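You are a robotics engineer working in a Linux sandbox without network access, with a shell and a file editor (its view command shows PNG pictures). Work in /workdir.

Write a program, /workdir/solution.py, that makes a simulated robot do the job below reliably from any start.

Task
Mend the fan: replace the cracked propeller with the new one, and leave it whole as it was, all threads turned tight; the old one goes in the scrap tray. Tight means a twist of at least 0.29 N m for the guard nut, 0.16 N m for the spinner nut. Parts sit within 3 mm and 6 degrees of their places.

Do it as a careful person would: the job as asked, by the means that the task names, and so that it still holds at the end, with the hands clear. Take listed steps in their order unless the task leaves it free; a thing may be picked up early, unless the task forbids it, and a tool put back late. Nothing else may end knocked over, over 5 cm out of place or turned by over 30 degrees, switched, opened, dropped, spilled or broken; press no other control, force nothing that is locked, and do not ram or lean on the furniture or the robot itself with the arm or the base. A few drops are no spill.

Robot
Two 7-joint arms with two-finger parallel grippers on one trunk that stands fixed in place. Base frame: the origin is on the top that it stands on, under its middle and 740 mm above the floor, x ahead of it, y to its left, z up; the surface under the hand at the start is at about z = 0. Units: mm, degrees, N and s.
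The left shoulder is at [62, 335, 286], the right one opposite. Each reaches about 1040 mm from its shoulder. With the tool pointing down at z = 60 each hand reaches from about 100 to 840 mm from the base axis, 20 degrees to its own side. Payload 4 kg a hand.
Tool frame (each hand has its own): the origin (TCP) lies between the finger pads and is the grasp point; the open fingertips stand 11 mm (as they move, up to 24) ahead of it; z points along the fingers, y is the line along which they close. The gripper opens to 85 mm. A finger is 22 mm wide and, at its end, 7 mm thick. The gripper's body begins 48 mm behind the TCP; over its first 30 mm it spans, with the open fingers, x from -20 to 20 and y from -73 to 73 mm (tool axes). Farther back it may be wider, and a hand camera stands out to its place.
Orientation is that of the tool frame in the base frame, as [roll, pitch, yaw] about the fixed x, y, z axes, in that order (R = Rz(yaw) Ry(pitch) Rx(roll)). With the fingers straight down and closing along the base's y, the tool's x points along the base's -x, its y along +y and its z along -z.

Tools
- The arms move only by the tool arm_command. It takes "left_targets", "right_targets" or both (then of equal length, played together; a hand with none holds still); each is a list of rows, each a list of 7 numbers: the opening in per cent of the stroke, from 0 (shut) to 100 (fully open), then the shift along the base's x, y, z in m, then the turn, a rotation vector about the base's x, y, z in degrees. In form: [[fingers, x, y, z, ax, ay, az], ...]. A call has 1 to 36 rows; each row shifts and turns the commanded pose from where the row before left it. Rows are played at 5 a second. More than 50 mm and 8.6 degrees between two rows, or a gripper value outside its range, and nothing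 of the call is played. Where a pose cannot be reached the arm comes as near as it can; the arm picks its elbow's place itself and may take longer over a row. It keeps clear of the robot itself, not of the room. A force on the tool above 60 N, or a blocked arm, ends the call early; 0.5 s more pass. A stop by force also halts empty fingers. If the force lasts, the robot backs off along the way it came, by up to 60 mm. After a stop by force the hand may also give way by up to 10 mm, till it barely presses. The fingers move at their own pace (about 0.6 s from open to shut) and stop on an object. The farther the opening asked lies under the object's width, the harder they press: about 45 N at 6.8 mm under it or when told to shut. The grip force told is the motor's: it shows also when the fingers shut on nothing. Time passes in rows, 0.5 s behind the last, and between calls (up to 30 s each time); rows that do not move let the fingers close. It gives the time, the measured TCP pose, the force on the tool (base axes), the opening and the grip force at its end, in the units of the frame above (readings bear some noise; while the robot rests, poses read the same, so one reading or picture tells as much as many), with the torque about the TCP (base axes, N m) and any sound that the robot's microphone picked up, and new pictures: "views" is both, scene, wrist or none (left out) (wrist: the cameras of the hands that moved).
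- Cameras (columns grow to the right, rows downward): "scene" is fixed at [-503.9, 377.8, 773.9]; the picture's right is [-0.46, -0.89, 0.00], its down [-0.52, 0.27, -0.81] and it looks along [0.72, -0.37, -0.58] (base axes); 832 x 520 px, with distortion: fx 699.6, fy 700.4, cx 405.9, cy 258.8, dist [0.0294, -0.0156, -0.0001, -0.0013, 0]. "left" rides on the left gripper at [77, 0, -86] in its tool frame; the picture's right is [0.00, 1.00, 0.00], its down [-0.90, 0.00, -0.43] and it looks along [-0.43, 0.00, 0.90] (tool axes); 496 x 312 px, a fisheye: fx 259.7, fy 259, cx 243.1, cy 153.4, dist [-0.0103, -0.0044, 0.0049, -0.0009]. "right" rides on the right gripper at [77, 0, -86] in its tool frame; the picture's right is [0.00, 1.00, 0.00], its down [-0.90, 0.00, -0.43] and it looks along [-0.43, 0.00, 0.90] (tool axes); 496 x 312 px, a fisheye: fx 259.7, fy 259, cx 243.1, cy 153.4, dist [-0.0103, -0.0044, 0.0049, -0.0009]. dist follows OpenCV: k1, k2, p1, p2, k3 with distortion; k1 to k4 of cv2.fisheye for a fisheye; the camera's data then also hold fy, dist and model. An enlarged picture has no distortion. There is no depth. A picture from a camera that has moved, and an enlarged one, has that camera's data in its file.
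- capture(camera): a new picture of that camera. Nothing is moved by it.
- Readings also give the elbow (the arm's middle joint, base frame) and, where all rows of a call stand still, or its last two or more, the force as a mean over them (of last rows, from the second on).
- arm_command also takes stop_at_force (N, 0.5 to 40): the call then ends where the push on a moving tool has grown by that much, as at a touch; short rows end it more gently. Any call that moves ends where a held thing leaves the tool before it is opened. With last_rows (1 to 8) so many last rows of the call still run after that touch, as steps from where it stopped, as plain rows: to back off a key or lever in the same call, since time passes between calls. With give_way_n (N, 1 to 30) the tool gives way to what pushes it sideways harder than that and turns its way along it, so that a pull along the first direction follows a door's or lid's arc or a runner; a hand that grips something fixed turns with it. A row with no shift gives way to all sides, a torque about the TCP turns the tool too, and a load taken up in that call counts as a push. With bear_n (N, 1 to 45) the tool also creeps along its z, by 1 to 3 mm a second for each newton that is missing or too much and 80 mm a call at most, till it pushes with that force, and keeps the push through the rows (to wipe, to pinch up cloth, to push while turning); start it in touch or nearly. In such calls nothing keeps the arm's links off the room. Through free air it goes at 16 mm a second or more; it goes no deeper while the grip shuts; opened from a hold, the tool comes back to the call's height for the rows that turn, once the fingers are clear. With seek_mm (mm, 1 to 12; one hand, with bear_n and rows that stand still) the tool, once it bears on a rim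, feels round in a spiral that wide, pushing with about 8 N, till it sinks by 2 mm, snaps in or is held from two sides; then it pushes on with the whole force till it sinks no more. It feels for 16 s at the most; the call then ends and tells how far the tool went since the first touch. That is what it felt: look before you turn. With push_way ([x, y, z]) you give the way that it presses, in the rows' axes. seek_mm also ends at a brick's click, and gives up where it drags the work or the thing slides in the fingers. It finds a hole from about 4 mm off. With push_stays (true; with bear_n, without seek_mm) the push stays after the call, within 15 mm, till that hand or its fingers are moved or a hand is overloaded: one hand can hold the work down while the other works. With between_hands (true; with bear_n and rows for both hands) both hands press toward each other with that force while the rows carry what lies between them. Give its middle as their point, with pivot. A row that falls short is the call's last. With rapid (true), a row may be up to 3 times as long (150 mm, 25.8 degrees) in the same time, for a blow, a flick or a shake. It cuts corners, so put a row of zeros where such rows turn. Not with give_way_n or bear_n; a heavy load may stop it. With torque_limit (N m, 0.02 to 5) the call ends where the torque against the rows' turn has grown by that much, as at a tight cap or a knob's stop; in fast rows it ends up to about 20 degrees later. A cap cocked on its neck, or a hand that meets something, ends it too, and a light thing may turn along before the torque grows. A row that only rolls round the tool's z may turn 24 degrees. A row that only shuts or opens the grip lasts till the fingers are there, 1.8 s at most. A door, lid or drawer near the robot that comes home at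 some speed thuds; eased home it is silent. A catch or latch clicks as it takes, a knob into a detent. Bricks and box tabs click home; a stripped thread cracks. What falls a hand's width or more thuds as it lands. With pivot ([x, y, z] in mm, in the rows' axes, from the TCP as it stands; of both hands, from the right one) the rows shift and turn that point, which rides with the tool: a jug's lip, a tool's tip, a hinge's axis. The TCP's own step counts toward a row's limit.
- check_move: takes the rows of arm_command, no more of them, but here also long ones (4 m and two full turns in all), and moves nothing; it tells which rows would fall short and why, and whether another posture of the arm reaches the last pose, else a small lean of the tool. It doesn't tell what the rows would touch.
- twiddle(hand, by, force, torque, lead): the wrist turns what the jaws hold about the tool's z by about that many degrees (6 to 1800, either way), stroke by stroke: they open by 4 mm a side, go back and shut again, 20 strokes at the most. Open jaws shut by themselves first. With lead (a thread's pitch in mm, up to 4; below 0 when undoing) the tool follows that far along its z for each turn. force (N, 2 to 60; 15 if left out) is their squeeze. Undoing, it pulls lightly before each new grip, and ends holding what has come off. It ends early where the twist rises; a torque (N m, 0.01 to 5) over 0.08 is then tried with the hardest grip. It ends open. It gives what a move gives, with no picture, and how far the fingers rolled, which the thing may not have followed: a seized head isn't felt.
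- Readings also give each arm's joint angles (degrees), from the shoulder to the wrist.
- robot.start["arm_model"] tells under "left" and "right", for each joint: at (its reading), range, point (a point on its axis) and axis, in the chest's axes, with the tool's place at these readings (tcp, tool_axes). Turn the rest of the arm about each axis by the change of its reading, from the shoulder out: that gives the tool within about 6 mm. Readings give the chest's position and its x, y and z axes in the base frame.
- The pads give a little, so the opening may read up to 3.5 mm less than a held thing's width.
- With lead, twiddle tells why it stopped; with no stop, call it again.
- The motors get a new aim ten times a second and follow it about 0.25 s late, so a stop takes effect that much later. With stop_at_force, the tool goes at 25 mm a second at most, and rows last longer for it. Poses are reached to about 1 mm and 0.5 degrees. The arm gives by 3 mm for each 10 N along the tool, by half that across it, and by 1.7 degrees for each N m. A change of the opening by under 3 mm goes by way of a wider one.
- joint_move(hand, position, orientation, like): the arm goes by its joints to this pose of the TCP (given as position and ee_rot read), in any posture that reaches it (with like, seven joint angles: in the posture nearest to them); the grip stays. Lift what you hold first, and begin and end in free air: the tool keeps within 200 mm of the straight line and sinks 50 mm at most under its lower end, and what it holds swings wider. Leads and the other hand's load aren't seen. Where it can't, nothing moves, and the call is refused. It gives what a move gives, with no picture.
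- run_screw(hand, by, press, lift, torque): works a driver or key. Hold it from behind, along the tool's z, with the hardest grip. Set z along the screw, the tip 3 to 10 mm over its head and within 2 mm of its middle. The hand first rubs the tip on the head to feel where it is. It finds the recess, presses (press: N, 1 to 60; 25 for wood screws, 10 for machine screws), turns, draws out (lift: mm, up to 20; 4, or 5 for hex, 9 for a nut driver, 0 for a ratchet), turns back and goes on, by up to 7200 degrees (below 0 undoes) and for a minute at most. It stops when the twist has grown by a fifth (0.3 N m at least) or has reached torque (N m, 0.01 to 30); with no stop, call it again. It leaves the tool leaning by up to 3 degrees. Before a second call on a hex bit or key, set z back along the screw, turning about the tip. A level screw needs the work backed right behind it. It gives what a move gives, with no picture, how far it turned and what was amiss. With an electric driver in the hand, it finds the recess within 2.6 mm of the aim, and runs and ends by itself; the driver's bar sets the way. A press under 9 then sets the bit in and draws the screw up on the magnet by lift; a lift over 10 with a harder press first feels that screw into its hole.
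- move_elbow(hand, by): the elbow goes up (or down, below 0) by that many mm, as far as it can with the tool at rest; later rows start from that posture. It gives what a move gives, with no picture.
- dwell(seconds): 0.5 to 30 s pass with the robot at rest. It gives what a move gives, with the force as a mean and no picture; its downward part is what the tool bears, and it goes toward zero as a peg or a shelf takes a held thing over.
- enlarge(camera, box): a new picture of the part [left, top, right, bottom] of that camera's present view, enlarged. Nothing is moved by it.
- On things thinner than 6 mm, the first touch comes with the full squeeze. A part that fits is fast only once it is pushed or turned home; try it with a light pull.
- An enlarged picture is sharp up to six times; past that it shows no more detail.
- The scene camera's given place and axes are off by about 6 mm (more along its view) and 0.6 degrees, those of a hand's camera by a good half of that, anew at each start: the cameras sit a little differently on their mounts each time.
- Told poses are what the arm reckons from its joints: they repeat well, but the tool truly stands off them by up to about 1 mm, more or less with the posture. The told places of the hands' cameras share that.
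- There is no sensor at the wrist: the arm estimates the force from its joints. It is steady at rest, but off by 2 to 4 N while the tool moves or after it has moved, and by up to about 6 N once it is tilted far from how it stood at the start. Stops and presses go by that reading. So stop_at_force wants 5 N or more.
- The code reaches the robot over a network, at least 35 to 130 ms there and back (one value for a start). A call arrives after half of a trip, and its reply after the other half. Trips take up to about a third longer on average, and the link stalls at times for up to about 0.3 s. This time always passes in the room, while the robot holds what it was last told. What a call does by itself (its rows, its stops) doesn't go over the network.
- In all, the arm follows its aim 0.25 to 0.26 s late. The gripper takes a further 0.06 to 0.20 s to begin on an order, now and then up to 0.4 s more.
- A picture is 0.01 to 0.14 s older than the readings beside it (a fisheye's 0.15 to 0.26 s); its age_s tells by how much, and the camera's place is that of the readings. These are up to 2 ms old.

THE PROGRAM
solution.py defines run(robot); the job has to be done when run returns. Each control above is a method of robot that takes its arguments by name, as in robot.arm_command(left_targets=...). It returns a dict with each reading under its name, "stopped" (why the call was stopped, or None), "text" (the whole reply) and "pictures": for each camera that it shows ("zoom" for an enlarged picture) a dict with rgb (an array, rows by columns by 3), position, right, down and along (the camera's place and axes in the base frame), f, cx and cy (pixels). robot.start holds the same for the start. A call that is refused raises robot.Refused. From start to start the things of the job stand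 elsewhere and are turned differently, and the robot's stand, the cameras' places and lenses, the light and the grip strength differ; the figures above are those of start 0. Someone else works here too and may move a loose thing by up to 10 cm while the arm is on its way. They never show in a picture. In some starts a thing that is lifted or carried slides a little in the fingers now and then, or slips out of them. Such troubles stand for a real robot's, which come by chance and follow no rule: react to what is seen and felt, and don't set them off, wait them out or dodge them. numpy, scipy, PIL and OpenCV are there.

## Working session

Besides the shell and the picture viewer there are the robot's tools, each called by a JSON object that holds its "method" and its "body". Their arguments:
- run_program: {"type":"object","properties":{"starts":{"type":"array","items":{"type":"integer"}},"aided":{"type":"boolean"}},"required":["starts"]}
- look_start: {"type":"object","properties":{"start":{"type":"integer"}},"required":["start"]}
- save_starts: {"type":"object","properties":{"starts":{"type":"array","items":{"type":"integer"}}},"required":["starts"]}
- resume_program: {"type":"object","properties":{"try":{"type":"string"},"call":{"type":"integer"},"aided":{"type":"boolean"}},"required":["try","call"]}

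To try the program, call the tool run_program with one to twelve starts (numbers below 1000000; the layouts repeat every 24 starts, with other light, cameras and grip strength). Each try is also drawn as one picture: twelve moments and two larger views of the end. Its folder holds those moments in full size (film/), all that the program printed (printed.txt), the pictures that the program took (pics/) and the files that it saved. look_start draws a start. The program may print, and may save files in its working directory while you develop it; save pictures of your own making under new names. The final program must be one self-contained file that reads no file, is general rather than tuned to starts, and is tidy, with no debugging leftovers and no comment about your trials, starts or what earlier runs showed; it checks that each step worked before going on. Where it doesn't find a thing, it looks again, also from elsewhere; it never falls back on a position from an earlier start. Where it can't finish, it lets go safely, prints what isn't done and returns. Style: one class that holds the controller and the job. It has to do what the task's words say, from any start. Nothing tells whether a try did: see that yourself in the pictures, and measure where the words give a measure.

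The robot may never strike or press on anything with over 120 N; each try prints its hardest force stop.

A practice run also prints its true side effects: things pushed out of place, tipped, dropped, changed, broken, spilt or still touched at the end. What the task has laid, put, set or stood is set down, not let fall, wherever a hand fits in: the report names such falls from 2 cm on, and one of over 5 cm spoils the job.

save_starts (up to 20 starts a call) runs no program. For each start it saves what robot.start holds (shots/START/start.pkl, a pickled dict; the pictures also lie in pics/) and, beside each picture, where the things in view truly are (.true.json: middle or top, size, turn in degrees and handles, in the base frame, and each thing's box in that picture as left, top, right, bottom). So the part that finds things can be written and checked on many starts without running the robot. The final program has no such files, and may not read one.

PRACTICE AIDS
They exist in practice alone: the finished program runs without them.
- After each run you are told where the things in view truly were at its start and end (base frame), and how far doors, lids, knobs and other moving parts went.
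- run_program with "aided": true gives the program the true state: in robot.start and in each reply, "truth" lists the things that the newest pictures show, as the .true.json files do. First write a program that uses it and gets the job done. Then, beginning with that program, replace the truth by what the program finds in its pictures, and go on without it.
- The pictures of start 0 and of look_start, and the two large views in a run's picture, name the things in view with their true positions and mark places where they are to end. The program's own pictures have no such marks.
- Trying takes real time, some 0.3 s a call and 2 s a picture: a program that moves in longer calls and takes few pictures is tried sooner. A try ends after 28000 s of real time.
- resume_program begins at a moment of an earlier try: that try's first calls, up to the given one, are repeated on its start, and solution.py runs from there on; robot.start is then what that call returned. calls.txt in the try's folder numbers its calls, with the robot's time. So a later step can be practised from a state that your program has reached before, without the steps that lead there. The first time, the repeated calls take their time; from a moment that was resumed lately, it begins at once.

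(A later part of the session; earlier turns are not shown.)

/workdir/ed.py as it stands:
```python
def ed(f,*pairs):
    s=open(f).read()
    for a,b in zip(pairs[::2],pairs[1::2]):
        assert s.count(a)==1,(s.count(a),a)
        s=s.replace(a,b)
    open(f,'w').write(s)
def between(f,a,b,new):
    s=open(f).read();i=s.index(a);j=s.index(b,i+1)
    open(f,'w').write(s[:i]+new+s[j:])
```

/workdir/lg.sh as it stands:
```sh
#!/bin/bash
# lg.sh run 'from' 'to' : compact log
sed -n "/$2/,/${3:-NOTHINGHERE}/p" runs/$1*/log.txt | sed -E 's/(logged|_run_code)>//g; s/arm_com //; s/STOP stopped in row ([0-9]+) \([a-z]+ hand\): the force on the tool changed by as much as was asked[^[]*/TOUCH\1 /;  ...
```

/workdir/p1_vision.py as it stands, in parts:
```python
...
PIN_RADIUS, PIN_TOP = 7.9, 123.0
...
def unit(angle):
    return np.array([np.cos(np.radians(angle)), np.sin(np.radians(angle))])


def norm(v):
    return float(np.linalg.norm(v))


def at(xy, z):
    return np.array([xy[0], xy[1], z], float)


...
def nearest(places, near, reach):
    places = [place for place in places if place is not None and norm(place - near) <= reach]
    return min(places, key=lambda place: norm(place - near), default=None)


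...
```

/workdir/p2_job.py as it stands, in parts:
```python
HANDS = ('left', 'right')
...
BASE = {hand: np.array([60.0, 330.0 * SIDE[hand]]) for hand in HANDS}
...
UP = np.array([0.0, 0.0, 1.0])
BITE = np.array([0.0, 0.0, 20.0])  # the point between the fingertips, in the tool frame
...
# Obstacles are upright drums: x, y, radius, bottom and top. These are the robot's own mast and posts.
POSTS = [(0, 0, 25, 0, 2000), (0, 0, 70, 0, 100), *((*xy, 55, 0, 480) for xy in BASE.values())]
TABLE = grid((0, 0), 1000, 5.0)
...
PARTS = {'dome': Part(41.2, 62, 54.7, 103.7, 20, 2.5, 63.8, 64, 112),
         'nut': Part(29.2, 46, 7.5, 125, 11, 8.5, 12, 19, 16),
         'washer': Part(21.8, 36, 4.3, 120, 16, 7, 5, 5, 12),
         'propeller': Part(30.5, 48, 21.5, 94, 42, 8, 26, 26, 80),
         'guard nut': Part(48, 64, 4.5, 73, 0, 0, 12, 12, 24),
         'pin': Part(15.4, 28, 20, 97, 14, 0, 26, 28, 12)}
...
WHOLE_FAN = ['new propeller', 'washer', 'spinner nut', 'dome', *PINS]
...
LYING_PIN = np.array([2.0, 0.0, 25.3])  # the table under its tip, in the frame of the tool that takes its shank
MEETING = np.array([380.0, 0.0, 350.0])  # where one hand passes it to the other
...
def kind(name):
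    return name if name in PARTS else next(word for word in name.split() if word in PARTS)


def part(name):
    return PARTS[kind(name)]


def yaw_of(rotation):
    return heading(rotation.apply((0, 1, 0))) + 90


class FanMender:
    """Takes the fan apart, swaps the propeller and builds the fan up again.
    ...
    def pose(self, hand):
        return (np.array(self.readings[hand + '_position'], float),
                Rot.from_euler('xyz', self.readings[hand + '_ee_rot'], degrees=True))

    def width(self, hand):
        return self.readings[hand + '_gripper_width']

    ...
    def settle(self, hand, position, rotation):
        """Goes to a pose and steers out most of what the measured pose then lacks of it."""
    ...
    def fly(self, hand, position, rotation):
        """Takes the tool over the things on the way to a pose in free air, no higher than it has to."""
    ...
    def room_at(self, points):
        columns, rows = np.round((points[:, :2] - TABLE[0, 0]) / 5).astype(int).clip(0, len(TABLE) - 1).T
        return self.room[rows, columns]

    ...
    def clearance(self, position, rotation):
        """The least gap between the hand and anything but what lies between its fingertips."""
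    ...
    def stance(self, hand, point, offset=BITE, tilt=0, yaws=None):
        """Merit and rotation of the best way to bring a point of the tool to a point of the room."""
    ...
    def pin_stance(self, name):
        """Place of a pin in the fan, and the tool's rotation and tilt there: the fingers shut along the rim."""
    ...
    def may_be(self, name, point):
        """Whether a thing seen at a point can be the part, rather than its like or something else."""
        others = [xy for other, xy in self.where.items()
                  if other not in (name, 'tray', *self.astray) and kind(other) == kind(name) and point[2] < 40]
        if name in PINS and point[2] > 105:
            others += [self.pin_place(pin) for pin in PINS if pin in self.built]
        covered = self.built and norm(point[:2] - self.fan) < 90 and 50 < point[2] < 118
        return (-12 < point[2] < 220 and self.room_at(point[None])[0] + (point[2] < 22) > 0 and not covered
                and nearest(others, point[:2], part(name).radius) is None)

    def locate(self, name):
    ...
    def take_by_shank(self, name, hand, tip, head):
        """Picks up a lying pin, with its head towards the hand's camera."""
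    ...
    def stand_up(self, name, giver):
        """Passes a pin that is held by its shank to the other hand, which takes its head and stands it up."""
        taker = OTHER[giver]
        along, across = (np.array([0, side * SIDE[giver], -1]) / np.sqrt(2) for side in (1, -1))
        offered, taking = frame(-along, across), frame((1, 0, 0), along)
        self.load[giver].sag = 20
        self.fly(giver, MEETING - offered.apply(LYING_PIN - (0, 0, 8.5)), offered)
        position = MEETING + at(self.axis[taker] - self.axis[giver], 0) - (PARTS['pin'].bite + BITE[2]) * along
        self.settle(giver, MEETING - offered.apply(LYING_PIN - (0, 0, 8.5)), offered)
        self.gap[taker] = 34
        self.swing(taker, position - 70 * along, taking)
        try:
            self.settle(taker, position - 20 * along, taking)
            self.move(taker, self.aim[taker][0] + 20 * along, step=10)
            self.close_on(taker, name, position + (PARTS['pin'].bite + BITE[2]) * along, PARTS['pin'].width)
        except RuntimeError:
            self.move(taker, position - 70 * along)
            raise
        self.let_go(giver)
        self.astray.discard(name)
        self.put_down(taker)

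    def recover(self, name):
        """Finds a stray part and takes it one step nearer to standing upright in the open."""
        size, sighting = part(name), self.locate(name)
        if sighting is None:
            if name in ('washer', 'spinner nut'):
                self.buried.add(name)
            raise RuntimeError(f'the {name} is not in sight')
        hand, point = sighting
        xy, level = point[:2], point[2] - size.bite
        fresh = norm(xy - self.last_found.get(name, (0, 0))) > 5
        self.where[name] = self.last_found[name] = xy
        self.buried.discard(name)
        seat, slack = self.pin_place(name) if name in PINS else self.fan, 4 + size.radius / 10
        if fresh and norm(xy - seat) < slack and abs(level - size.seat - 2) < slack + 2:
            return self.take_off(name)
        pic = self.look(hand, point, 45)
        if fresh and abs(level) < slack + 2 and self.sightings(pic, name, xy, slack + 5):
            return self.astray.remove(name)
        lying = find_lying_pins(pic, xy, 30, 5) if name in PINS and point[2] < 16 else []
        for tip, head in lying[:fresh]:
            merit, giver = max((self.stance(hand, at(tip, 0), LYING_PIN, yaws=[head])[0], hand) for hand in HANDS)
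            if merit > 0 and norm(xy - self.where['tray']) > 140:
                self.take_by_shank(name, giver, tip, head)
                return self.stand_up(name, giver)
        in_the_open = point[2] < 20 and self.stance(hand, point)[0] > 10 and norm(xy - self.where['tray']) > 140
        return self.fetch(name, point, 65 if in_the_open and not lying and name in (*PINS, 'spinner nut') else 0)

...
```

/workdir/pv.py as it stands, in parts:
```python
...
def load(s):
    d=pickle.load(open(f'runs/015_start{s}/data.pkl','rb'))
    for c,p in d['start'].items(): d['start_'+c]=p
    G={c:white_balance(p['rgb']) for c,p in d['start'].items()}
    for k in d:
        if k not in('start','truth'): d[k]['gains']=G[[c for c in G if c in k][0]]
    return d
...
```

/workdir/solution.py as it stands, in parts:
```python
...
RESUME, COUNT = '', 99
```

```bash
cd /workdir && python3 - <<'E'
from ed import *
f='p2_job.py'
ed(f,"""        self.load[giver].sag = 20
        self.fly(giver, MEETING - offered.apply(LYING_PIN - (0, 0, 8.5)), offered)
        position = MEETING + at(self.axis[taker] - self.axis[giver], 0) - (PARTS['pin'].bite + BITE[2]) * along
        self.settle(giver, MEETING - offered.apply(LYING_PIN - (0, 0, 8.5)), offered)
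""","""        position = MEETING - offered.apply(LYING_PIN - PIN_RADIUS * UP)
        self.fly(giver, position, offered)
        self.settle(giver, position, offered)
        tip = MEETING + at(self.axis[taker] - self.axis[giver], 0)
        position = tip - PARTS['pin'].bite * along - taking.apply(BITE)
""",
"self.close_on(taker, name, position + (PARTS['pin'].bite + BITE[2]) * along, PARTS['pin'].width)","self.close_on(taker, name, tip, PARTS['pin'].width)",
"""        return (-12 < point[2] < 220 and self.room_at(point[None])[0] + (point[2] < 22) > 0 and not covered
                and nearest(others, point[:2], part(name).radius) is None)
""","""        highest = 220 if self.room_at(point[None])[0] > 0 else part(name).bite + 8
        return -12 < point[2] < highest and not covered and nearest(others, point[:2], part(name).radius) is None
""",
"""        for tip, head in lying[:fresh]:
            merit, giver = max((self.stance(hand, at(tip, 0), LYING_PIN, yaws=[head])[0], hand) for hand in HANDS)
            if merit > 0 and norm(xy - self.where['tray']) > 140:
                self.take_by_shank(name, giver, tip, head)
                return self.stand_up(name, giver)
        in_the_open = point[2] < 20 and self.stance(hand, point)[0] > 10 and norm(xy - self.where['tray']) > 140
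        return""","""        in_the_open = point[2] < 20 and self.stance(hand, point)[0] > 0 and norm(xy - self.where['tray']) > 140
        if fresh and lying and in_the_open:
            tip, head = lying[0]
            merit, giver = max((self.stance(hand, at(tip, 0), LYING_PIN, yaws=[head])[0], hand) for hand in HANDS)
            if merit > 0:
                self.take_by_shank(name, giver, tip, head)
                return self.stand_up(name, giver)
        return""")
E
cat > p3_dev.py <<'E'


# ---- development only ----
import pickle, traceback, sys, os, random
np.set_printoptions(precision=2, suppress=True, linewidth=200)
TRUE = {'pin': 'rim pin', 'dome': 'domed', 'washer': 'thrust', 'spinner nut': 'spinner', 'old propeller': 'cracked', 'new propeller': 'new pro'}
def things(r):
    T = r.get('truth'); T = T['things'] if isinstance(T, dict) else T
    return [t for t in T or [] if 'centre' in t]
def tline(T):
    return ' | '.join(f"{t['name'][:7]} {[int(v) for v in t['centre']]} {t['yaw']:.0f} t{t['tilt']}" for t in T)
class Dev(FanMender):
    def __init__(s, robot):
        s.f = open('log.txt', 'w'); s.n = 0; s.np = 0; s.t = 0; s.drops = 0; s.done = 0; s.title = ''; s.dropped = set()
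        s.rng = random.Random(str(robot.start['left_position']) + str(SEED))
        if RESUME: s.robot = robot; s.readings = dict(robot.start)
        else: super().__init__(robot)
    def log(s, *a):
        print(*a, file=s.f, flush=True)
    def call(s, control, **k):
        s.n += 1
        full = [f.name for f in traceback.extract_stack()]
        st = [n for n in full if n not in ('call', 'follow', 'run', 'attempt', '<module>')][-4:]
        h = k.get('hand') or k.get('camera') or ('left' if 'left_targets' in k else 'right')
        drop = False
        if control == 'arm_command' and s.load[h] and full[-3] == 'fly' and 'recover' not in full and s.title not in s.dropped and len(k[h + '_targets']) > 2:
            s.dropped.add(s.title)
            if s.rng.random() < DROP.get(kind(s.load[h].name), 0) and s.drops < DROP.get('most', 9):
                rows = k[h + '_targets']; i = s.rng.randrange(len(rows) - 1)
                rows = (rows + [[0] * 7] * 9)[:i + 9]
                rows = [[min(100, (s.width(h) + 14) / .85) if i <= j < i + 4 else 0, *(row[1:] if j < i + 6 else [0] * 6)] for j, row in enumerate(rows)][:36]
                k[h + '_targets'] = rows; drop = True; s.drops += 1
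                s.log('##### dev drop of', s.load[h].name, 'row', i)
        try:
            r = super().call(control, **k)
        except Exception as e:
            s.log(s.n, control, 'REFUSED', e, st); raise
        if drop:
            r = super().call('arm_command', **{h + '_targets': [[0] * 7] * 4}); r['stopped'] = 'dev drop'; s.n += 1
        s.t = r.get('time_s', s.t)
        extra = [l for l in r['text'].split('\n') if not l.startswith(('stop', 'left_', 'right_', 'chest', 'time_s', 'left joints', 'right joints'))]
        opt = {a: b for a, b in k.items() if not a.endswith('targets') and a not in ('hand', 'camera', 'position', 'orientation', 'like')}
        if control in ('capture', 'enlarge'):
            s.np += 1
            s.log(s.n, control, h, '>'.join(st), 'pic', s.np)
            T = [t for t in things(r) if t['name'][:4] not in ('lowe', 'leaf', 'guar')]
            if T: s.log('      * ' + tline(T))
        else:
            L = s.readings
            s.log(s.n, f"t={s.t}", control[:7], h[0], '>'.join(st), opt or '', 'p', L[h + '_position'], 'r', L[h + '_ee_rot'], 'F', L[h + '_wrist_force'], 'w', L[h + '_gripper_width'], 'q', [round(q) for q in L[h + '_joint angles']], ('STOP ' + str(r['stopped'])[:150]) if r.get('stopped') else '', extra or '')
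            if s.load[h] and s.load[h].name != 'guard nut':
                name = s.load[h].name; p, R = s.pose(h)
                T = [t for t in things(r) if t['name'].startswith(TRUE.get(name) or TRUE[kind(name)])]
                if T:
                    t = min(T, key=lambda t: norm(t['centre'] - p))
                    s.log('      + held', R.inv().apply(t['centre'] - p).round(1), 'tilt', t['tilt'], 'at', t['centre'])
        return r
    def look(s, camera, point=None, half=None):
        pic = super().look(camera, point, half)
        meta = {k: v for k, v in pic.items() if k != 'rgb'}
        meta.update(point=point, half=half, pose=s.pose(camera) if camera != 'scene' else None)
        pickle.dump(meta, open(f'look{s.np:03d}.pkl', 'wb'))
        cv2.imwrite(f'look{s.np:03d}.png', pic['rgb'][..., ::-1])
        return pic
    def next_step(s):
        if s.done >= COUNT: return None
        return super().next_step()
    def attempt(s, title, step):
        s.log('=====', title, 'wall', round(os.times().elapsed) % 100000, 't', s.t, 'call', s.n)
        s.title = title; s.done += 1
        st = {k: v for k, v in s.__dict__.items() if k not in ('robot', 'f', 'views', 'done', 'rng')}
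        st['views'] = []
        pickle.dump(st, open(f'state{s.n:04d}.pkl', 'wb'))
        def logged():
            try: step()
            except (RuntimeError, s.robot.Refused) as e:
                s.log('!!!!!', e); raise
        return super().attempt(title, logged)
    def gauge(s, hand):
        super().gauge(hand); s.log('   fit', s.fault[hand], s.axis[hand], s.lugs[hand])
    def put_down(s, hand, *a, **k):
        n = s.load[hand].name
        super().put_down(hand, *a, **k); s.log('   put', n, s.where[n], 'bias', s.bias.get((hand, n)), 'astray', s.astray)
    def close_on(s, hand, name, foot, width, tilt=0):
        super().close_on(hand, name, foot, width, tilt); s.log('   load', name, s.load[hand].foot, 'foot', foot)
    def locate(s, name):
        r = super().locate(name); s.log('   located', name, r); return r
    def choose(s, name, places, *a):
        hand, tilt = super().choose(name, places, *a)
        s.log('   chose', hand, tilt, [round(s.stance(hand, foot + part(name).bite * UP, tilt=tilt)[0]) for foot in places]); return hand, tilt
def run(robot):
    d = Dev(robot)
    if RESUME:
        st = pickle.load(open(RESUME, 'rb')); now = d.readings
        d.__dict__.update(st); d.readings = now
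    try:
        d.run()
    except Exception:
        d.log(traceback.format_exc()); print(traceback.format_exc()[-600:])
    print('calls', d.n, 'pics', d.np, 't', d.t, 'dev drops', d.drops)
E
cat > build.sh <<'E'
#!/bin/bash
# build.sh final | dev [state.pkl [count]]   env: DROP="{'pin':.5,'most':3}" SEED=1
cd /workdir
if [ "$1" = final ]; then cat p1_vision.py p2_job.py > solution.py
else (cat p1_vision.py p2_job.py p3_dev.py; echo "RESUME, COUNT, DROP, SEED = '$2', ${3:-999}, ${DROP:-dict()}, ${SEED:-0}") > solution.py; fi
python3 -m py_compile solution.py && wc -l solution.py
E
./build.sh dev; python3 -m pyflakes solution.py 2>&1 | head; cat > t9.py <<'E'
exec(open('p1_vision.py').read()+open('p2_job.py').read())
np.set_printoptions(precision=1,suppress=True)
def mk(fan):
    m=FanMender.__new__(FanMender); m.room=np.full(TABLE.shape[:2],500.); m.seats={}; m.where={}; m.load=dict.fromkeys(HANDS); m.built=list(WHOLE_FAN)
    m.fan=np.array(fan,float); m.main=max(HANDS,key=lambda h:norm(m.fan-BASE[h])); m.axis=dict.fromkeys(HANDS,m.fan); m.lugs=dict.fromkeys(HANDS,44.8); return m
for fan in ((160,50),(160,-150),(160,150),(160,-50),(190,-100)):
    m=mk(fan); out=[]
    for k in range(1,5):
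        xy,r,t=m.pin_stance(f'pin {k}'); out.append((round(yaw_of(r)),t,round(m.clearance(at(xy,117)-r.apply(BITE),r))))
    print(fan,m.main,out)
for fan,xy in (((160,50),(47,-195)),((160,50),(21,-173)),((160,50),(109,-160)),((160,50),(-16,-170)),((160,-50),(-17,-164)),((160,-150),(51,-520)),((160,-150),(138,-540))):
    m=mk(fan); m.built=[]; h,t=m.choose('new propeller',[at(xy,0),at(fan,94)]); me,r=m.stance(h,at(xy,21.5),BITE,t)
    print(fan,xy,h,t,round(me),round(yaw_of(r)),round(m.clearance(at(xy,21.5)-r.apply(BITE),r)))
for fan in ((160,50),(160,-150)):
    m=mk(fan); print(fan)
    for rad in (70,85,100,120,140):
        row=[]
        for b in range(0,360,30):
            point=at(m.fan+rad*unit(b),8); yaws=b+np.array([0,180,-25,25,155,205])
            options=[(*m.stance(hand, point, BITE, tilt, yaws), hand, tilt) for hand in HANDS for tilt in (0,-20,-35,45)]
            merit, rotation, hand, tilt = max(options, key=lambda option: option[0] - abs(option[3]) / 3 - norm(point[:2] - BASE[option[2]]) / 40)
            row.append(f'{merit:5.0f}{hand[0]}{tilt:<3}')
        print(rad,' '.join(row))
E
python3 t9.py
```

```text
1362 solution.py
python3.13: No module named pyflakes
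(160, 50) right [(45, 0, 6), (135, 0, 6), (45, 0, 6), (135, 0, 6)]
(160, -150) left [(225, 0, 6), (-45, 0, 6), (45, 0, 1), (-45, 0, 6)]
(160, 150) right [(45, 0, 6), (-45, 0, 0), (45, 0, 6), (135, 0, 6)]
(160, -50) left [(225, 0, 6), (-45, 0, 6), (225, 0, 6), (-45, 0, 6)]
(190, -100) left [(225, 0, 6), (-45, 0, 6), (225, 0, 3), (-45, 0, 6)]
(160, 50) (47, -195) left 0 15 149 25
(160, 50) (21, -173) left 0 26 221 37
(160, 50) (109, -160) left 0 28 -54 35
(160, 50) (-16, -170) left 0 29 246 32
(160, -50) (-17, -164) left 0 29 246 37
(160, -150) (51, -520) right -15 30 267 67
(160, -150) (138, -540) right -8 30 -70 69
(160, 50)
70   -28l-35   -27r-35   -25r-35   -25r-35   -34r45    -38r-35   -75r0     -73l0     -36l-35   -25l-35   -24l-35   -26l-35
85    -4l-35    -6l-35    -1r-35   -25r-35   -29r-35   -27r-35  -129l0    -126l0     -25l-35    -1l-35    -0l-35    -2l-35
100    10l-35     7l-35    13r-35    -0r-35    -4r-35    -2r-35  -110l0    -107l0      -0l-35    13l-35    14l-35    12l-35
120    24l-35    22l-35    27r-35    15r-35     5r-35    13r-35  -102l0     -95l0      -4l-20    15l-35    28l-35    26l-35
140    24l-20    22l-20    28r-20    17r-20    -3r-20    26r-35  -137l0    -135l0       8l-20    27l-20    28l-20    26l-20
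(160, -150)
70   -27r-35   -25r-35   -24r-35   -25r-35   -36r-35   -50r-35   -31r45    -29l-35   -72l0     -70l0     -31r45    -30r-35
85    -3r-35    -1r-35     0r-35    -1r-35   -37r-35   -67r-35    -7r-35    -5l-35  -126l0     -80l-20   -30r-35    -5r-35
100    11r-35    12r-35    14r-35    13r-35   -47r-20   -74r-20     7r-35    -7l-35  -151l0     -35l-20     7r-35     9r-35
120    25r-35    27r-35    28r-35    22r-35   -70r0     -77l0       6r-35    -2l-35  -157l0     -16r45     21r-35    23r-35
140    26r-20    27r-20    29r-20    28r-35   -66r0     -86r0      23l-35     3r45   -153l0      -3r45     24r-35    24r-20
```

```bash
cd /workdir && cat x1.py; cat runs/021_start30/printed.txt | cut -c1-260 | head -40; grep -n "pull pin 3" -A8 runs/022_start54/log.txt | grep -v '\*' | cut -c1-220
```

```text
import re
def run(robot):
    d = Dev(robot)
    d.fan = np.array([160., -150.])
    d.rest('right')
    d.gap['left'] = 28
    d.fly('left', at((160, -130), 330), down(0))
    def check(poses):
        rows, (p, r) = [], d.aim['left']
        for q, s in poses:
            rows.append([28 / .85, *((q - p) / 1000).tolist(), *(s * r.inv()).as_rotvec(degrees=True).tolist()]); p, r = q, s
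        return robot.check_move(left_targets=rows)
    r = check([(at((88, -222), 330), down(45)), (at((88, -222), 137), down(45))]); d.log(r.keys(), r['text'])
    r = check([(at((120, -122), 330), down(45)), (at((120, -122), 137), down(45))]); d.log(r.keys(), r['text'])
    def short(r):
        m = re.findall(r'row (\d+)[^;]*?: ([^;]*); short by ([\d.]+)', r['text'])
        return ' '.join(f'r{a}:{b[-9:]}:{c}' for a, b, c in m[:1]) or ('ok' if 'short' not in r['text'] else r['text'][:200])
    for bearing, radius, z in ((-30, 280, 430), (-45, 520, 400), (-80, 450, 400), (-10, 560, 400)):
        d.swing('right', at(BASE['right'] + radius * unit(bearing), z), down(bearing))
        d.log('RIGHT', d.readings['right_joint angles'], d.readings['right_elbow'])
        for yaw in (45, -135, 0, -45, -90):
            out = []
            for tilt in (-20, -10, 0, 10, 20):
                R = down(yaw, tilt); P = at((88, -222), 117) - R.apply(BITE)
                out.append(short(check([(at((160, -130), 330), down(yaw / 2)), (at(P, 330), R), (P, R)])))
            d.log('yaw', yaw, out)
        for zz in (20, 137, 250):
            out = []
            for yaw in (76, 31, -14, -59, -104):
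                R = down(yaw); a = BASE['right'] + 250 * unit(76); b = BASE['right'] + 50 * unit(76)
                out.append(short(check([(at(a, 330), R), (at(a, zz), R), (at(b, zz), R)])))
            d.log('z', zz, out)
Traceback (most recent call last):
  File "solution.py", line 1184, in run
    d.swing('right', at(BASE['right'] + radius * unit(bearing), z), down(bearing))
    ~~~~~~~^^^^^^^^^^^^^^^^^^^^^^^^^^^^^^^^^^^^^^^^^^^^^^^^^^^^^^^^^^^^^^^^^^^^^^^
  File "solution.py", line 507, in swing
    self.follow(hand, poses)
    ~~~~~~~~~~~^^^^^^^^^^^^^
  File "solution.py", line 459, in follow
    raise RuntimeError(f'the {hand} arm did not get through')
RuntimeError: the right arm did not get through
113:===== pull pin 3 wall 97108 t 171.7
114-86 t=173.9 arm_com r fly>rest>rise>move  p [358.2, -618.0, 322.3] r [179.8, -0.1, -59.3] F [1.5, -0.1, -3.9] w 27.9 q [-20, 16, 32, 88, -8, 79, -6]  
115-87 t=175.7 arm_com r pull_pin>fly>rest>swing  p [301.5, -470.9, 428.2] r [180.0, 0.1, -30.2] F [1.5, -2.4, -1.3] w 27.9 q [-6, -5, 21, 89, 2, 96, -2]  
116-88 t=181.4 arm_com l logged>pull_pin>fly>swing  p [231.4, -222.7, 323.8] r [-179.9, 0.3, -45.5] F [0.3, 1.0, 0.4] w 28.3 q [62, 42, -28, 46, 18, 96, -36]  
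117-89 t=183.0 arm_com l logged>pull_pin>fly>move  p [231.8, -221.1, 170.9] r [-179.8, 0.1, -45.5] F [0.1, -1.7, 0.2] w 28.3 q [60, 46, -26, 68, 20, 71, -40]  
118-90 enlarge left pull_pin>head_under>look>look pic 14
120-91 t=184.1 arm_com l logged>pull_pin>reach_for>move  p [231.2, -221.0, 158.5] r [-179.9, 0.0, -45.5] F [1.2, 0.0, -0.3] w 28.3 q [60, 46, -26, 69, 20, 69, -40]  
121-92 t=185.1 arm_com l pull_pin>reach_for>settle>move  p [230.4, -221.3, 157.2] r [-179.9, 0.0, -45.5] F [0.9, 0.2, 0.0] w 28.3 q [60, 46, -26, 69, 20, 69, -40]  
```

```bash
cd /workdir && grep -E "^(yaw|z |RIGHT)" runs/021_start30/log.txt | cut -c1-200 | head -14; sed -n '/def pin_stance/,/def head_under/p' p2_v2.py; sed -n '/pull pin 4/,+12p' runs/022_start54/log.txt | grep -v '\*' | cut -c1-220; sed -n '/pull pin 2/,+8p' runs/022_start54/log.txt | grep -v '\*' | cut -c1-220
```

```text
RIGHT [2.0, -6.1, 27.7, 89.1, 3.1, 96.1, -4.4] [17.9, -338.0, 704.0]
yaw 45 ['ok', 'ok', 'r3:other arm:107.0', 'r3:other arm:142.0', 'r2:other arm:17.0']
yaw -135 ['r2:other arm:37.0', 'r2:other arm:23.0', 'r2:other arm:4.0', 'r3:other arm:101.0', 'r3:other arm:67.0']
yaw 0 ['ok', 'r3:other arm:143.0', 'r3:other arm:154.0', 'r3:other arm:162.0', "r3:ot's body:167.0"]
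yaw -45 ['r3:other arm:171.0', 'r3:other arm:162.0', 'r3:other arm:148.0', 'r3:other arm:44.0', 'ok']
yaw -90 ['r2:other arm:33.0', 'r2:other arm:25.0', 'r2:other arm:6.0', 'r3:other arm:107.0', 'r3:other arm:73.0']
z 20 ['r3:other arm:66.0', 'r3:other arm:50.0', 'r3:other arm:69.0', "r3:ot's body:81.0", "r3:ot's body:100.0"]
z 137 ['r3:other arm:66.0', 'r3:other arm:58.0', 'r3:other arm:73.0', 'r3:other arm:94.0', 'r3:other arm:109.0']
z 250 ['r3:other arm:58.0', 'r3:other arm:54.0', 'r3:other arm:80.0', 'r3:other arm:60.0', 'r3:other arm:90.0']
RIGHT [-28.2, 32.2, 38.3, 49.7, -19.7, 103.3, 12.2] [258.0, -444.1, 640.0]
yaw 45 ['ok', 'ok', 'r3:other arm:104.0', "r3:ot's body:124.0", "r3:ot's body:147.0"]
yaw -135 ['r3:other arm:147.0', 'r3:other arm:119.0', 'r3:other arm:112.0', 'r3:other arm:95.0', 'r3:other arm:47.0']
yaw 0 ['r3:other arm:132.0', 'r3:other arm:146.0', 'r3:other arm:154.0', 'r3:other arm:159.0', "r3:ot's body:161.0"]
yaw -45 ['r2:shoulder):7.0', 'r3:other arm:160.0', 'r3:other arm:140.0', 'r3:other arm:45.0', 'ok']
    def pin_stance(self, hand, name):
        """Place of a pin in the fan, and the tool's rotation and tilt there: the fingers shut along the rim."""
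        bearing = self.lugs[self.main] + 90 * int(name[-1])
        bearing += wrap(self.lugs[hand] - bearing, 90)
        xy = self.seats.get((hand, name), self.axis[hand] + PIN_CIRCLE * unit(bearing))
        options = [(*self.stance(hand, at(xy, 117), BITE, tilt, (bearing, bearing + 180)), tilt)
                   for tilt in (0, -12, 12)]
        merit, rotation, tilt = max(options, key=lambda option: min(option[0], 0) - abs(option[2]) / 4)
        if rotation is None:
            raise RuntimeError(f'the {hand} hand cannot reach the hole of {name}')
        return xy, rotation, tilt

    def head_under(self, hand, xy):
===== pull pin 4 wall 97176 t 226.8
113 t=229.0 arm_com r fly>rest>rise>move  p [523.9, -402.3, 322.5] r [-179.8, 0.1, -84.3] F [0.0, -1.6, -1.9] w 27.9 q [9, 23, 28, 77, -11, 83, -66]  
114 t=231.2 arm_com r pull_pin>fly>rest>swing  p [301.6, -470.5, 428.8] r [180.0, -0.2, -30.2] F [-0.3, -0.8, -0.8] w 27.9 q [0, -6, 26, 89, 3, 96, -4]  
115 t=232.0 joint_m r logged>pull_pin>fly>rest  p [302.7, -470.0, 429.7] r [-180.0, -0.2, -30.3] F [-0.5, 0.0, -1.4] w 27.9 q [0, -6, 26, 89, 3, 96, -4]  
116 t=236.3 arm_com l logged>pull_pin>fly>swing  p [231.9, -77.8, 323.6] r [-179.5, 0.1, -135.7] F [1.1, -0.9, -0.3] w 28.3 q [34, 26, -53, 80, 21, 83, 50]  
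117 t=238.0 arm_com l logged>pull_pin>fly>move  p [232.1, -77.4, 170.3] r [-179.5, 0.1, -135.7] F [0.4, -0.4, -0.3] w 28.3 q [37, 34, -47, 98, 29, 60, 42]  
118 enlarge left pull_pin>head_under>look>look pic 15
119 t=239.1 arm_com l logged>pull_pin>reach_for>move  p [232.8, -76.0, 157.3] r [-179.5, 0.1, -135.7] F [-0.1, -2.5, 0.3] w 28.3 q [37, 35, -46, 100, 30, 58, 41]  
120 t=240.1 arm_com l pull_pin>reach_for>settle>move  p [232.3, -77.1, 157.5] r [179.8, -0.2, -135.2] F [0.7, -3.1, -0.7] w 28.3 q [37, 36, -46, 99, 29, 58, 41]  
121 t=241.9 arm_com l pull_pin>reach_for>lower>move {'stop_at_force': 6} p [232.2, -77.0, 136.3] r [179.8, -0.2, -135.2] F [0.8, -2.5, 0.6] w 28.3 q [38, 37, -45, 101, 31, 55, 40]  
122 t=242.8 arm_com l pull_pin>reach_for>settle>move  p [232.4, -77.1, 137.8] r [-180.0, 0.2, -135.2] F [0.7, -2.4, 0.1] w 28.3 q [38, 37, -45, 101, 31, 55, 40]  
123 t=244.4 arm_com l reach_for>close_on>close_on>grip  p [232.1, -76.8, 137.7] r [179.9, 0.2, -135.2] F [0.0, -1.1, 0.1] w 15.2 q [38, 37, -45, 101, 31, 56, 40]  
===== pull pin 2 wall 97037 t 110.8
57 t=113.0 arm_com r fly>rest>rise>move  p [353.6, -692.1, 322.1] r [-180.0, 0.1, -51.1] F [0.3, -1.7, -2.0] w 27.9 q [-28, 24, 35, 78, -14, 83, 12]  
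58 t=115.2 arm_com r pull_pin>fly>rest>swing  p [302.3, -469.9, 428.0] r [-180.0, 0.0, -30.1] F [2.2, -1.3, -1.4] w 27.9 q [-5, -6, 22, 89, 2, 96, -3]  
59 t=121.9 arm_com l logged>pull_pin>fly>swing  p [90.3, -218.0, 322.4] r [179.8, 12.2, 45.0] F [1.1, -0.5, -1.2] w 28.3 q [60, 32, -39, 68, 12, 77, -140]  
60 t=123.5 arm_com l logged>pull_pin>fly>move  p [90.2, -218.2, 168.5] r [179.8, 12.2, 45.0] F [0.1, -2.0, -0.8] w 28.3 q [61, 40, -35, 86, 16, 53, -142]  
61 enlarge left pull_pin>head_under>look>look pic 13
62 t=124.6 arm_com l logged>pull_pin>reach_for>move  p [90.4, -218.9, 156.6] r [179.8, 12.2, 45.0] F [-0.5, -1.6, 0.5] w 28.3 q [61, 40, -35, 86, 16, 51, -142]  
63 t=125.5 arm_com l pull_pin>reach_for>settle>move  p [89.6, -219.8, 158.2] r [179.8, 12.2, 44.5] F [-0.6, -1.8, -0.1] w 28.3 q [61, 40, -35, 86, 16, 52, -141]  
```

```bash
cd /workdir && sed -i 's/(\*xy, 55, 0, 480)/(*xy, 60, 0, 480)/' p2_job.py && python3 t9.py | head -12 && ./build.sh dev
```

```text
(160, 50) right [(45, 0, 6), (135, 0, 6), (45, 0, 6), (135, 0, 6)]
(160, -150) left [(225, 0, 6), (-45, 0, 6), (45, -12, 2), (-45, 0, 6)]
(160, 150) right [(45, 0, 6), (-45, -12, 2), (45, 0, 6), (135, 0, 6)]
(160, -50) left [(225, 0, 6), (-45, 0, 6), (225, 0, 6), (-45, 0, 6)]
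(190, -100) left [(225, 0, 6), (-45, 0, 6), (45, 0, 6), (-45, 0, 6)]
(160, 50) (47, -195) left 0 10 149 20
(160, 50) (21, -173) left 0 26 221 32
(160, 50) (109, -160) left 0 27 -54 30
(160, 50) (-16, -170) left 0 28 231 46
(160, -50) (-17, -164) left 0 29 246 32
(160, -150) (51, -520) right -15 30 267 67
(160, -150) (138, -540) right -8 30 -70 69
1362 solution.py
```

{"method": "run_program", "body": {"starts": [54,64,57,45], "aided": true}}

```text
start 54: the program ran to its end; ended at 938 s after 347 calls; force stops 0; side effects: none; picture: runs/023_start54/film.png
truly, at the start (base frame, mm): lower wire guard middle [160.0, -150.0, 90.0], turned -90.0 degrees; new propeller middle [51.0, -520.0, 13.0], turned 23.0 degrees; domed wire guard middle [160.0, -150.0, 137.0], turned -90.0 degrees; guard nut middle [160.0, -150.0, 79.0], turned -90.0 degrees; spinner nut middle [160.0, -150.0, 135.0], turned -90.0 degrees; rim pin middle [232.0, -222.0, 111.0], turned -90.0 degrees; rim pin middle [232.0, -78.0, 111.0], turned -90.0 degrees; rim pin middle [88.0, -78.0, 111.0], turned -90.0 degrees; rim pin middle [88.0, -222.0, 111.0], turned -90.0 degrees; cracked propeller middle [157.0, -155.0, 107.0], turned -90.0 degrees; scrap top [344.0, -422.0, 4.0], turned -63.0 degrees; leaflet middle [428.0, -18.0, 133.0], turned -102.0 degrees; scrap tray middle [344.0, -422.0, 15.0], turned -63.0 degrees
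truly, at the end (base frame, mm): lower wire guard middle [160.0, -150.0, 90.0], turned -90.0 degrees; new propeller middle [155.0, -147.0, 107.0], turned 174.0 degrees; domed wire guard middle [160.0, -150.0, 137.0], turned -90.0 degrees; guard nut middle [160.0, -150.0, 79.0], turned -103.0 degrees; spinner nut middle [160.0, -150.0, 135.0], turned -94.0 degrees; rim pin middle [232.0, -222.0, 111.0], turned -90.0 degrees; rim pin middle [232.0, -78.0, 111.0], turned -90.0 degrees; rim pin middle [88.0, -78.0, 111.0], turned -90.0 degrees; rim pin middle [88.0, -222.0, 111.0], turned -90.0 degrees; cracked propeller middle [342.0, -420.0, 17.0], turned -175.0 degrees; scrap top [344.0, -422.0, 4.0], turned -63.0 degrees; scrap tray middle [344.0, -422.0, 15.0], turned -63.0 degrees
The fan is mended.
calls 347 pics 39 t 937.9 dev drops 0

start 64: the program ran to its end; ended at 967 s after 358 calls; force stops 0; side effects: none; picture: runs/023_start64/film.png
truly, at the start (base frame, mm): lower wire guard middle [160.0, 150.0, 90.0], turned -90.0 degrees; new propeller middle [-9.0, -162.0, 13.0], turned -137.0 degrees; domed wire guard middle [160.0, 150.0, 137.0], turned -90.0 degrees; guard nut middle [160.0, 150.0, 79.0], turned -90.0 degrees; spinner nut middle [160.0, 150.0, 135.0], turned -90.0 degrees; rim pin middle [232.0, 78.0, 111.0], turned -90.0 degrees; rim pin middle [232.0, 222.0, 111.0], turned -90.0 degrees; rim pin middle [88.0, 222.0, 111.0], turned -90.0 degrees; rim pin middle [88.0, 78.0, 111.0], turned -90.0 degrees; cracked propeller middle [157.0, 145.0, 107.0], turned -90.0 degrees; scrap top [217.0, -98.0, 4.0], turned -94.0 degrees; leaflet middle [454.0, 375.0, 133.0], turned -103.0 degrees; scrap tray middle [217.0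, -98.0, 15.0], turned -94.0 degrees
truly, at the end (base frame, mm): lower wire guard middle [160.0, 150.0, 90.0], turned -90.0 degrees; new propeller middle [159.0, 144.0, 107.0], turned -71.0 degrees; domed wire guard middle [160.0, 150.0, 137.0], turned -90.0 degrees; guard nut middle [160.0, 150.0, 79.0], turned -99.0 degrees; spinner nut middle [160.0, 150.0, 135.0], turned -87.0 degrees; rim pin middle [232.0, 78.0, 111.0], turned -90.0 degrees; rim pin middle [232.0, 222.0, 111.0], turned -91.0 degrees; rim pin middle [88.0, 222.0, 111.0], turned -90.0 degrees; rim pin middle [88.0, 78.0, 111.0], turned -106.0 degrees; cracked propeller middle [214.0, -103.0, 17.0], turned -99.0 degrees; scrap top [217.0, -98.0, 4.0], turned -94.0 degrees; leaflet middle [454.0, 375.0, 133.0], turned -103.0 degrees
The fan is mended.
calls 358 pics 39 t 967.2 dev drops 0

start 57: the program ran to its end; ended at 96 s after 54 calls; force stops 0; side effects: none; picture: runs/023_start57/film.png
truly, at the start (base frame, mm): lower wire guard middle [160.0, -50.0, 90.0], turned -90.0 degrees; new propeller middle [-17.0, -164.0, 13.0], turned 5.0 degrees; thrust washer middle [160.0, -50.0, 123.0], turned -90.0 degrees; domed wire guard middle [160.0, -50.0, 137.0], turned -90.0 degrees; guard nut middle [160.0, -50.0, 79.0], turned -90.0 degrees; spinner nut middle [160.0, -50.0, 135.0], turned -90.0 degrees; rim pin middle [232.0, -122.0, 111.0], turned -90.0 degrees; rim pin middle [232.0, 22.0, 111.0], turned -90.0 degrees; rim pin middle [88.0, 22.0, 111.0], turned -90.0 degrees; rim pin middle [88.0, -122.0, 111.0], turned -90.0 degrees; cracked propeller middle [157.0, -55.0, 107.0], turned -90.0 degrees; scrap top [308.0, -333.0, 4.0], turned -118.0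 degrees; torch middle [530.0, -550.0, 22.0], turned -65.0 degrees; leaflet middle [475.0, 63.0, 133.0], turned -99.0 degrees
truly, at the end (base frame, mm): lower wire guard middle [160.0, -50.0, 90.0], turned -90.0 degrees; new propeller middle [-17.0, -164.0, 13.0], turned 5.0 degrees; domed wire guard middle [160.0, -50.0, 137.0], turned -90.0 degrees; guard nut middle [160.0, -50.0, 79.0], turned -90.0 degrees; spinner nut middle [160.0, -50.0, 135.0], turned -90.0 degrees; rim pin middle [131.0, -226.0, 14.0], turned -98.0 degrees; rim pin middle [232.0, 22.0, 111.0], turned -90.0 degrees; rim pin middle [88.0, 22.0, 111.0], turned -90.0 degrees; rim pin middle [88.0, -122.0, 111.0], turned -90.0 degrees; cracked propeller middle [157.0, -55.0, 107.0], turned -90.0 degrees; scrap top [308.0, -333.0, 4.0], turned -118.0 degrees; scrap tray middle [308.0, -333.0, 15.0], turned -118.0 degrees
take the pin 3 off: the left arm did not get through
take the pin 3 off: the left arm did not get through
take the pin 3 off: the left arm did not get through
take the pin 3 off: the left arm did not get through
take the pin 3 off: the left arm did not get through
take the pin 3 off: the left arm did not get through
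clear the hands: the left arm did not get through
Not done: take the pin 3 off and what follows. Not on the fan: new propeller, pin 4.
calls 54 pics 13 t 96.1 dev drops 0

start 45: the program ran to its end; ended at 973 s after 350 calls; force stops 0; side effects: none; picture: runs/023_start45/film.png
truly, at the start (base frame, mm): lower wire guard middle [190.0, -100.0, 90.0], turned 90.0 degrees; new propeller middle [367.0, -159.0, 13.0], turned -75.0 degrees; domed wire guard middle [190.0, -100.0, 137.0], turned 90.0 degrees; guard nut middle [190.0, -100.0, 79.0], turned 90.0 degrees; spinner nut middle [190.0, -100.0, 135.0], turned 90.0 degrees; rim pin middle [118.0, -28.0, 111.0], turned 90.0 degrees; rim pin middle [118.0, -172.0, 111.0], turned 90.0 degrees; rim pin middle [262.0, -172.0, 111.0], turned 90.0 degrees; rim pin middle [262.0, -28.0, 111.0], turned 90.0 degrees; cracked propeller middle [193.0, -95.0, 107.0], turned 90.0 degrees; scrap top [197.0, 125.0, 4.0], turned 67.0 degrees
truly, at the end (base frame, mm): lower wire guard middle [190.0, -100.0, 90.0], turned 90.0 degrees; new propeller middle [192.0, -105.0, 107.0], turned -45.0 degrees; domed wire guard middle [190.0, -100.0, 137.0], turned 90.0 degrees; guard nut middle [190.0, -100.0, 79.0], turned 81.0 degrees; spinner nut middle [190.0, -100.0, 135.0], turned 106.0 degrees; rim pin middle [118.0, -28.0, 111.0], turned 90.0 degrees; rim pin middle [118.0, -172.0, 111.0], turned 90.0 degrees; rim pin middle [262.0, -172.0, 111.0], turned 90.0 degrees; rim pin middle [262.0, -28.0, 111.0], turned 90.0 degrees; cracked propeller middle [198.0, 131.0, 17.0], turned 103.0 degrees; scrap top [197.0, 125.0, 4.0], turned 67.0 degrees
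The fan is mended.
calls 350 pics 38 t 973.1 dev drops 0
```

```bash
cd /workdir && W=330 ./lg.sh 023_start57 'take the pin 4 off' 'call 5[0-9]' | head -42; grep -E "=====|put |chose" runs/023_start54/log.txt | cut -c1-150
```

```text
===== take the pin 4 off wall 56 t 56.1 call 29
30 t=60.9 r rise>move  p [158.2,-47.9,323.3] r [-180.0,0.2,120.6] F [1.1,0.5,-1.6] w 85.2 q [46,0,-24,104,0,76,50]  
31 t=65.5 r rest>swing  p [302.2,-470.2,429.5] r [180.0,0.3,-30.0] F [1.5,1.9,-0.9] w 85.2 q [-4,-5,23,89,2,96,-2]  
32 t=72.0 l take_off>take_hold>fly  p [229.8,-122.7,217.6] r [-179.7,-0.4,-45.3] F [0.0,0.3,2.6] w 28.1 q [52,31,-28,86,15,67,-37]  
33 t=73.2 l fly>move  p [229.9,-122.9,174.5] r [-179.7,-0.4,-45.3] F [0.2,0.1,2.3] w 28.1 q [53,34,-26,90,17,60,-39]  
34 enlarge left look>look pic 12
35 t=74.3 l settle>move  p [229.8,-121.9,158.8] r [-179.7,-0.4,-45.3] F [0.1,1.1,2.7] w 28.1 q [53,34,-26,92,18,58,-39]  
36 t=76.0 l lower>move {'saf': 6} p [230.0,-122.0,137.1] r [-179.7,-0.4,-45.3] F [-0.6,-2.0,2.0] w 28.1 q [54,36,-25,93,18,54,-40]  
37 t=77.2 l close_on>grip  p [230.8,-121.6,137.4] r [-179.6,-0.4,-45.3] F [1.8,0.2,2.6] w 15.6 q [54,36,-25,93,18,55,-40]  
   load pin 4 [-0.16  0.   40.39] foot [ 230.26 -122.31   97.  ]
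38 t=79.0 l take_off>lift>move  p [229.7,-122.7,159.0] r [-179.7,-0.4,-45.3] F [0.0,0.4,0.5] w 15.6 q [53,34,-26,92,17,58,-39]  ['heard: pop']
      + held [ 0.9 -0.6 27. ] tilt 2 at [231.0,-123.0,132.0]
39 t=80.2 l fly>move  p [229.7,-121.8,199.5] r [-179.8,-0.2,-45.4] F [0.1,-0.2,0.5] w 15.6 q [53,32,-27,88,16,64,-37]  
      + held [ 1.7  0.  26.5] tilt 2 at [231.0,-123.0,173.0]
40 t=82.2 l put_down>fly  p [129.4,-225.1,112.1] r [-179.6,-0.5,-53.0] F [-0.3,1.1,1.5] w 15.6 q [70,47,-24,78,21,60,-45]  
      + held [ 0.8  0.3 27.1] tilt 2 at [130.0,-226.0,85.0]
41 t=83.4 l fly>move  p [129.9,-225.4,62.6] r [-179.8,-0.1,-52.9] F [-0.4,-0.9,0.0] w 15.6 q [70,51,-24,80,23,54,-47]  
      + held [ 1.1 -0.4 26.6] tilt 2 at [131.0,-226.0,36.0]
42 t=84.3 l put_down>move  p [129.9,-225.4,62.7] r [-179.8,-0.1,-52.9] F [-0.4,-0.7,-0.3] w 15.6 q [70,51,-24,80,23,55,-47]  
      + held [ 1.1 -0.4 26.7] tilt 2 at [131.0,-226.0,36.0]
43 t=86.3 l lower>move {'saf': 6} p [129.6,-224.8,40.3] r [-179.8,-0.1,-53.0] F [-1.0,-0.2,3.3] w 15.6 q [70,53,-23,80,24,52,-47] TOUCH7 
      + held [ 1.8 -0.3 26.3] tilt 2 at [131.0,-226.0,14.0]
44 t=87.4 l lower>move {'saf': 6} p [129.6,-224.8,40.3] r [-179.8,-0.1,-52.9] F [-0.1,-0.1,3.5] w 15.6 q [70,53,-23,80,24,52,-47] TOUCH3 
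      + held [ 1.8 -0.3 26.3] tilt 2 at [131.0,-226.0,14.0]
45 t=88.5 l let_go>grip  p [129.6,-224.8,40.2] r [-179.8,-0.1,-52.9] F [-0.3,-0.3,2.5] w 28.4 q [70,53,-23,80,24,52,-47]  
46 t=90.1 l let_go>move  p [129.6,-224.7,85.3] r [-179.8,-0.1,-52.9] F [0.1,-1.2,1.7] w 28.4 q [70,49,-24,79,22,57,-46]  
47 enlarge left look>look pic 13
   put pin 4 [ 129.66 -224.64] bias [-0.67 -0.82 -0.  ] astray set()
===== take the pin 3 off wall 97 t 90.1 call 47
48 t=91.4 l fly>move  p [130.2,-225.0,168.8] r [-179.8,-0.2,-52.9] F [-0.6,-0.8,1.2] w 28.4 q [69,43,-26,73,19,68,-44]  ['left hand out of reach,approached as far as the arm can: row 3 (row 3: the arm would meet the other arm; short by 17.0 mm and 0.0 degrees)']
!!!!! the left arm did not get through
===== take the pin 3 off wall 99 t 91.4 call 48
49 t=92.2 l fly>move  p [129.9,-224.6,167.9] r [-179.8,-0.1,-52.9] F [-0.6,0.0,1.5] w 28.4 q [69,43,-26,73,19,68,-43]  ['left hand out of reach,approached as far as the arm can: row 1 (row 1: the arm would meet the other arm; short by 16.0 mm and 0.0 degrees)']
!!!!! the left arm did not get through
===== take the pin 3 off wall 99 t 92.2 call 49
50 t=93.0 l fly>move  p [129.9,-224.6,167.9] r [-179.7,-0.1,-52.9] F [-0.6,-0.3,1.4] w 28.4 q [69,43,-26,73,19,68,-43]  ['left hand out of reach,approached as far as the arm can: row 1 (row 1: the arm would meet the other arm; short by 17.0 mm and 0.0 degrees)']
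!!!!! the left arm did not get through
===== take the pin 3 off wall 100 t 93.0 call 50
===== find the fan wall 99979 t 0 call 0
===== gauge the left hand wall 3 t 17.5 call 11
===== gauge the right hand wall 26 t 35.4 call 19
===== find the tray and the new propeller wall 51 t 53.6 call 28
===== take the pin 4 off wall 55 t 53.6 call 28
   put pin 4 [225.71  18.97] bias [ 0.54 -0.35 -0.  ] astray set()
===== take the pin 3 off wall 100 t 92.4 call 48
   put pin 3 [139.3   34.58] bias [ 0.63 -0.96 -0.13] astray set()
===== take the pin 2 off wall 135 t 116.9 call 66
   put pin 2 [194.79  80.42] bias [-0.83 -0.21 -0.  ] astray set()
===== take the pin 1 off wall 168 t 139.9 call 83
   put pin 1 [250.3  119.21] bias [ 0.29 -0.47 -0.  ] astray set()
===== take the dome off wall 205 t 163.8 call 100
   put dome [325.21 365.17] bias [ 0.27 -1.34 -0.  ] astray set()
===== take the spinner nut off wall 250 t 197.4 call 118
   put spinner nut [255.29  65.29] bias [1.13 0.23 0.  ] astray set()
===== take the washer off wall 594 t 446.3 call 144
   put washer [150.52  79.96] bias [ 0.59 -0.36 -0.  ] astray set()
===== take the old propeller off wall 624 t 470.7 call 162
   chose right 0 [30, 30]
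   put old propeller [ 345.69 -421.83] bias [0.09 0.11 0.  ] astray set()
===== scrap the old propeller wall 674 t 507.7 call 183
===== tighten the guard nut wall 681 t 512.1 call 188
===== put the new propeller on wall 719 t 541.8 call 196
   chose right -15 [30, 30]
===== put the washer on wall 762 t 575.1 call 216
   chose left 0 [3, 30]
===== put the spinner nut on wall 794 t 600.3 call 232
   chose left 0 [6, 12]
===== put the dome on wall 1060 t 795.8 call 258
   chose left 0 [30, 18]
===== put the pin 1 on wall 1108 t 831.2 call 276
   chose left 0 [23, -1]
===== put the pin 2 on wall 1140 t 853.9 call 291
   chose left 0 [26, 2]
===== put the pin 3 on wall 1172 t 878.5 call 308
   chose left -12 [20, -15]
===== put the pin 4 on wall 1208 t 901.5 call 323
   chose left 0 [10, 2]
===== look the fan over wall 1251 t 925.4 call 338
===== scrap the old propeller wall 1256 t 928.5 call 341
===== clear the hands wall 1267 t 936.3 call 346
===== clear the hands wall 1267 t 936.3 call 346
```

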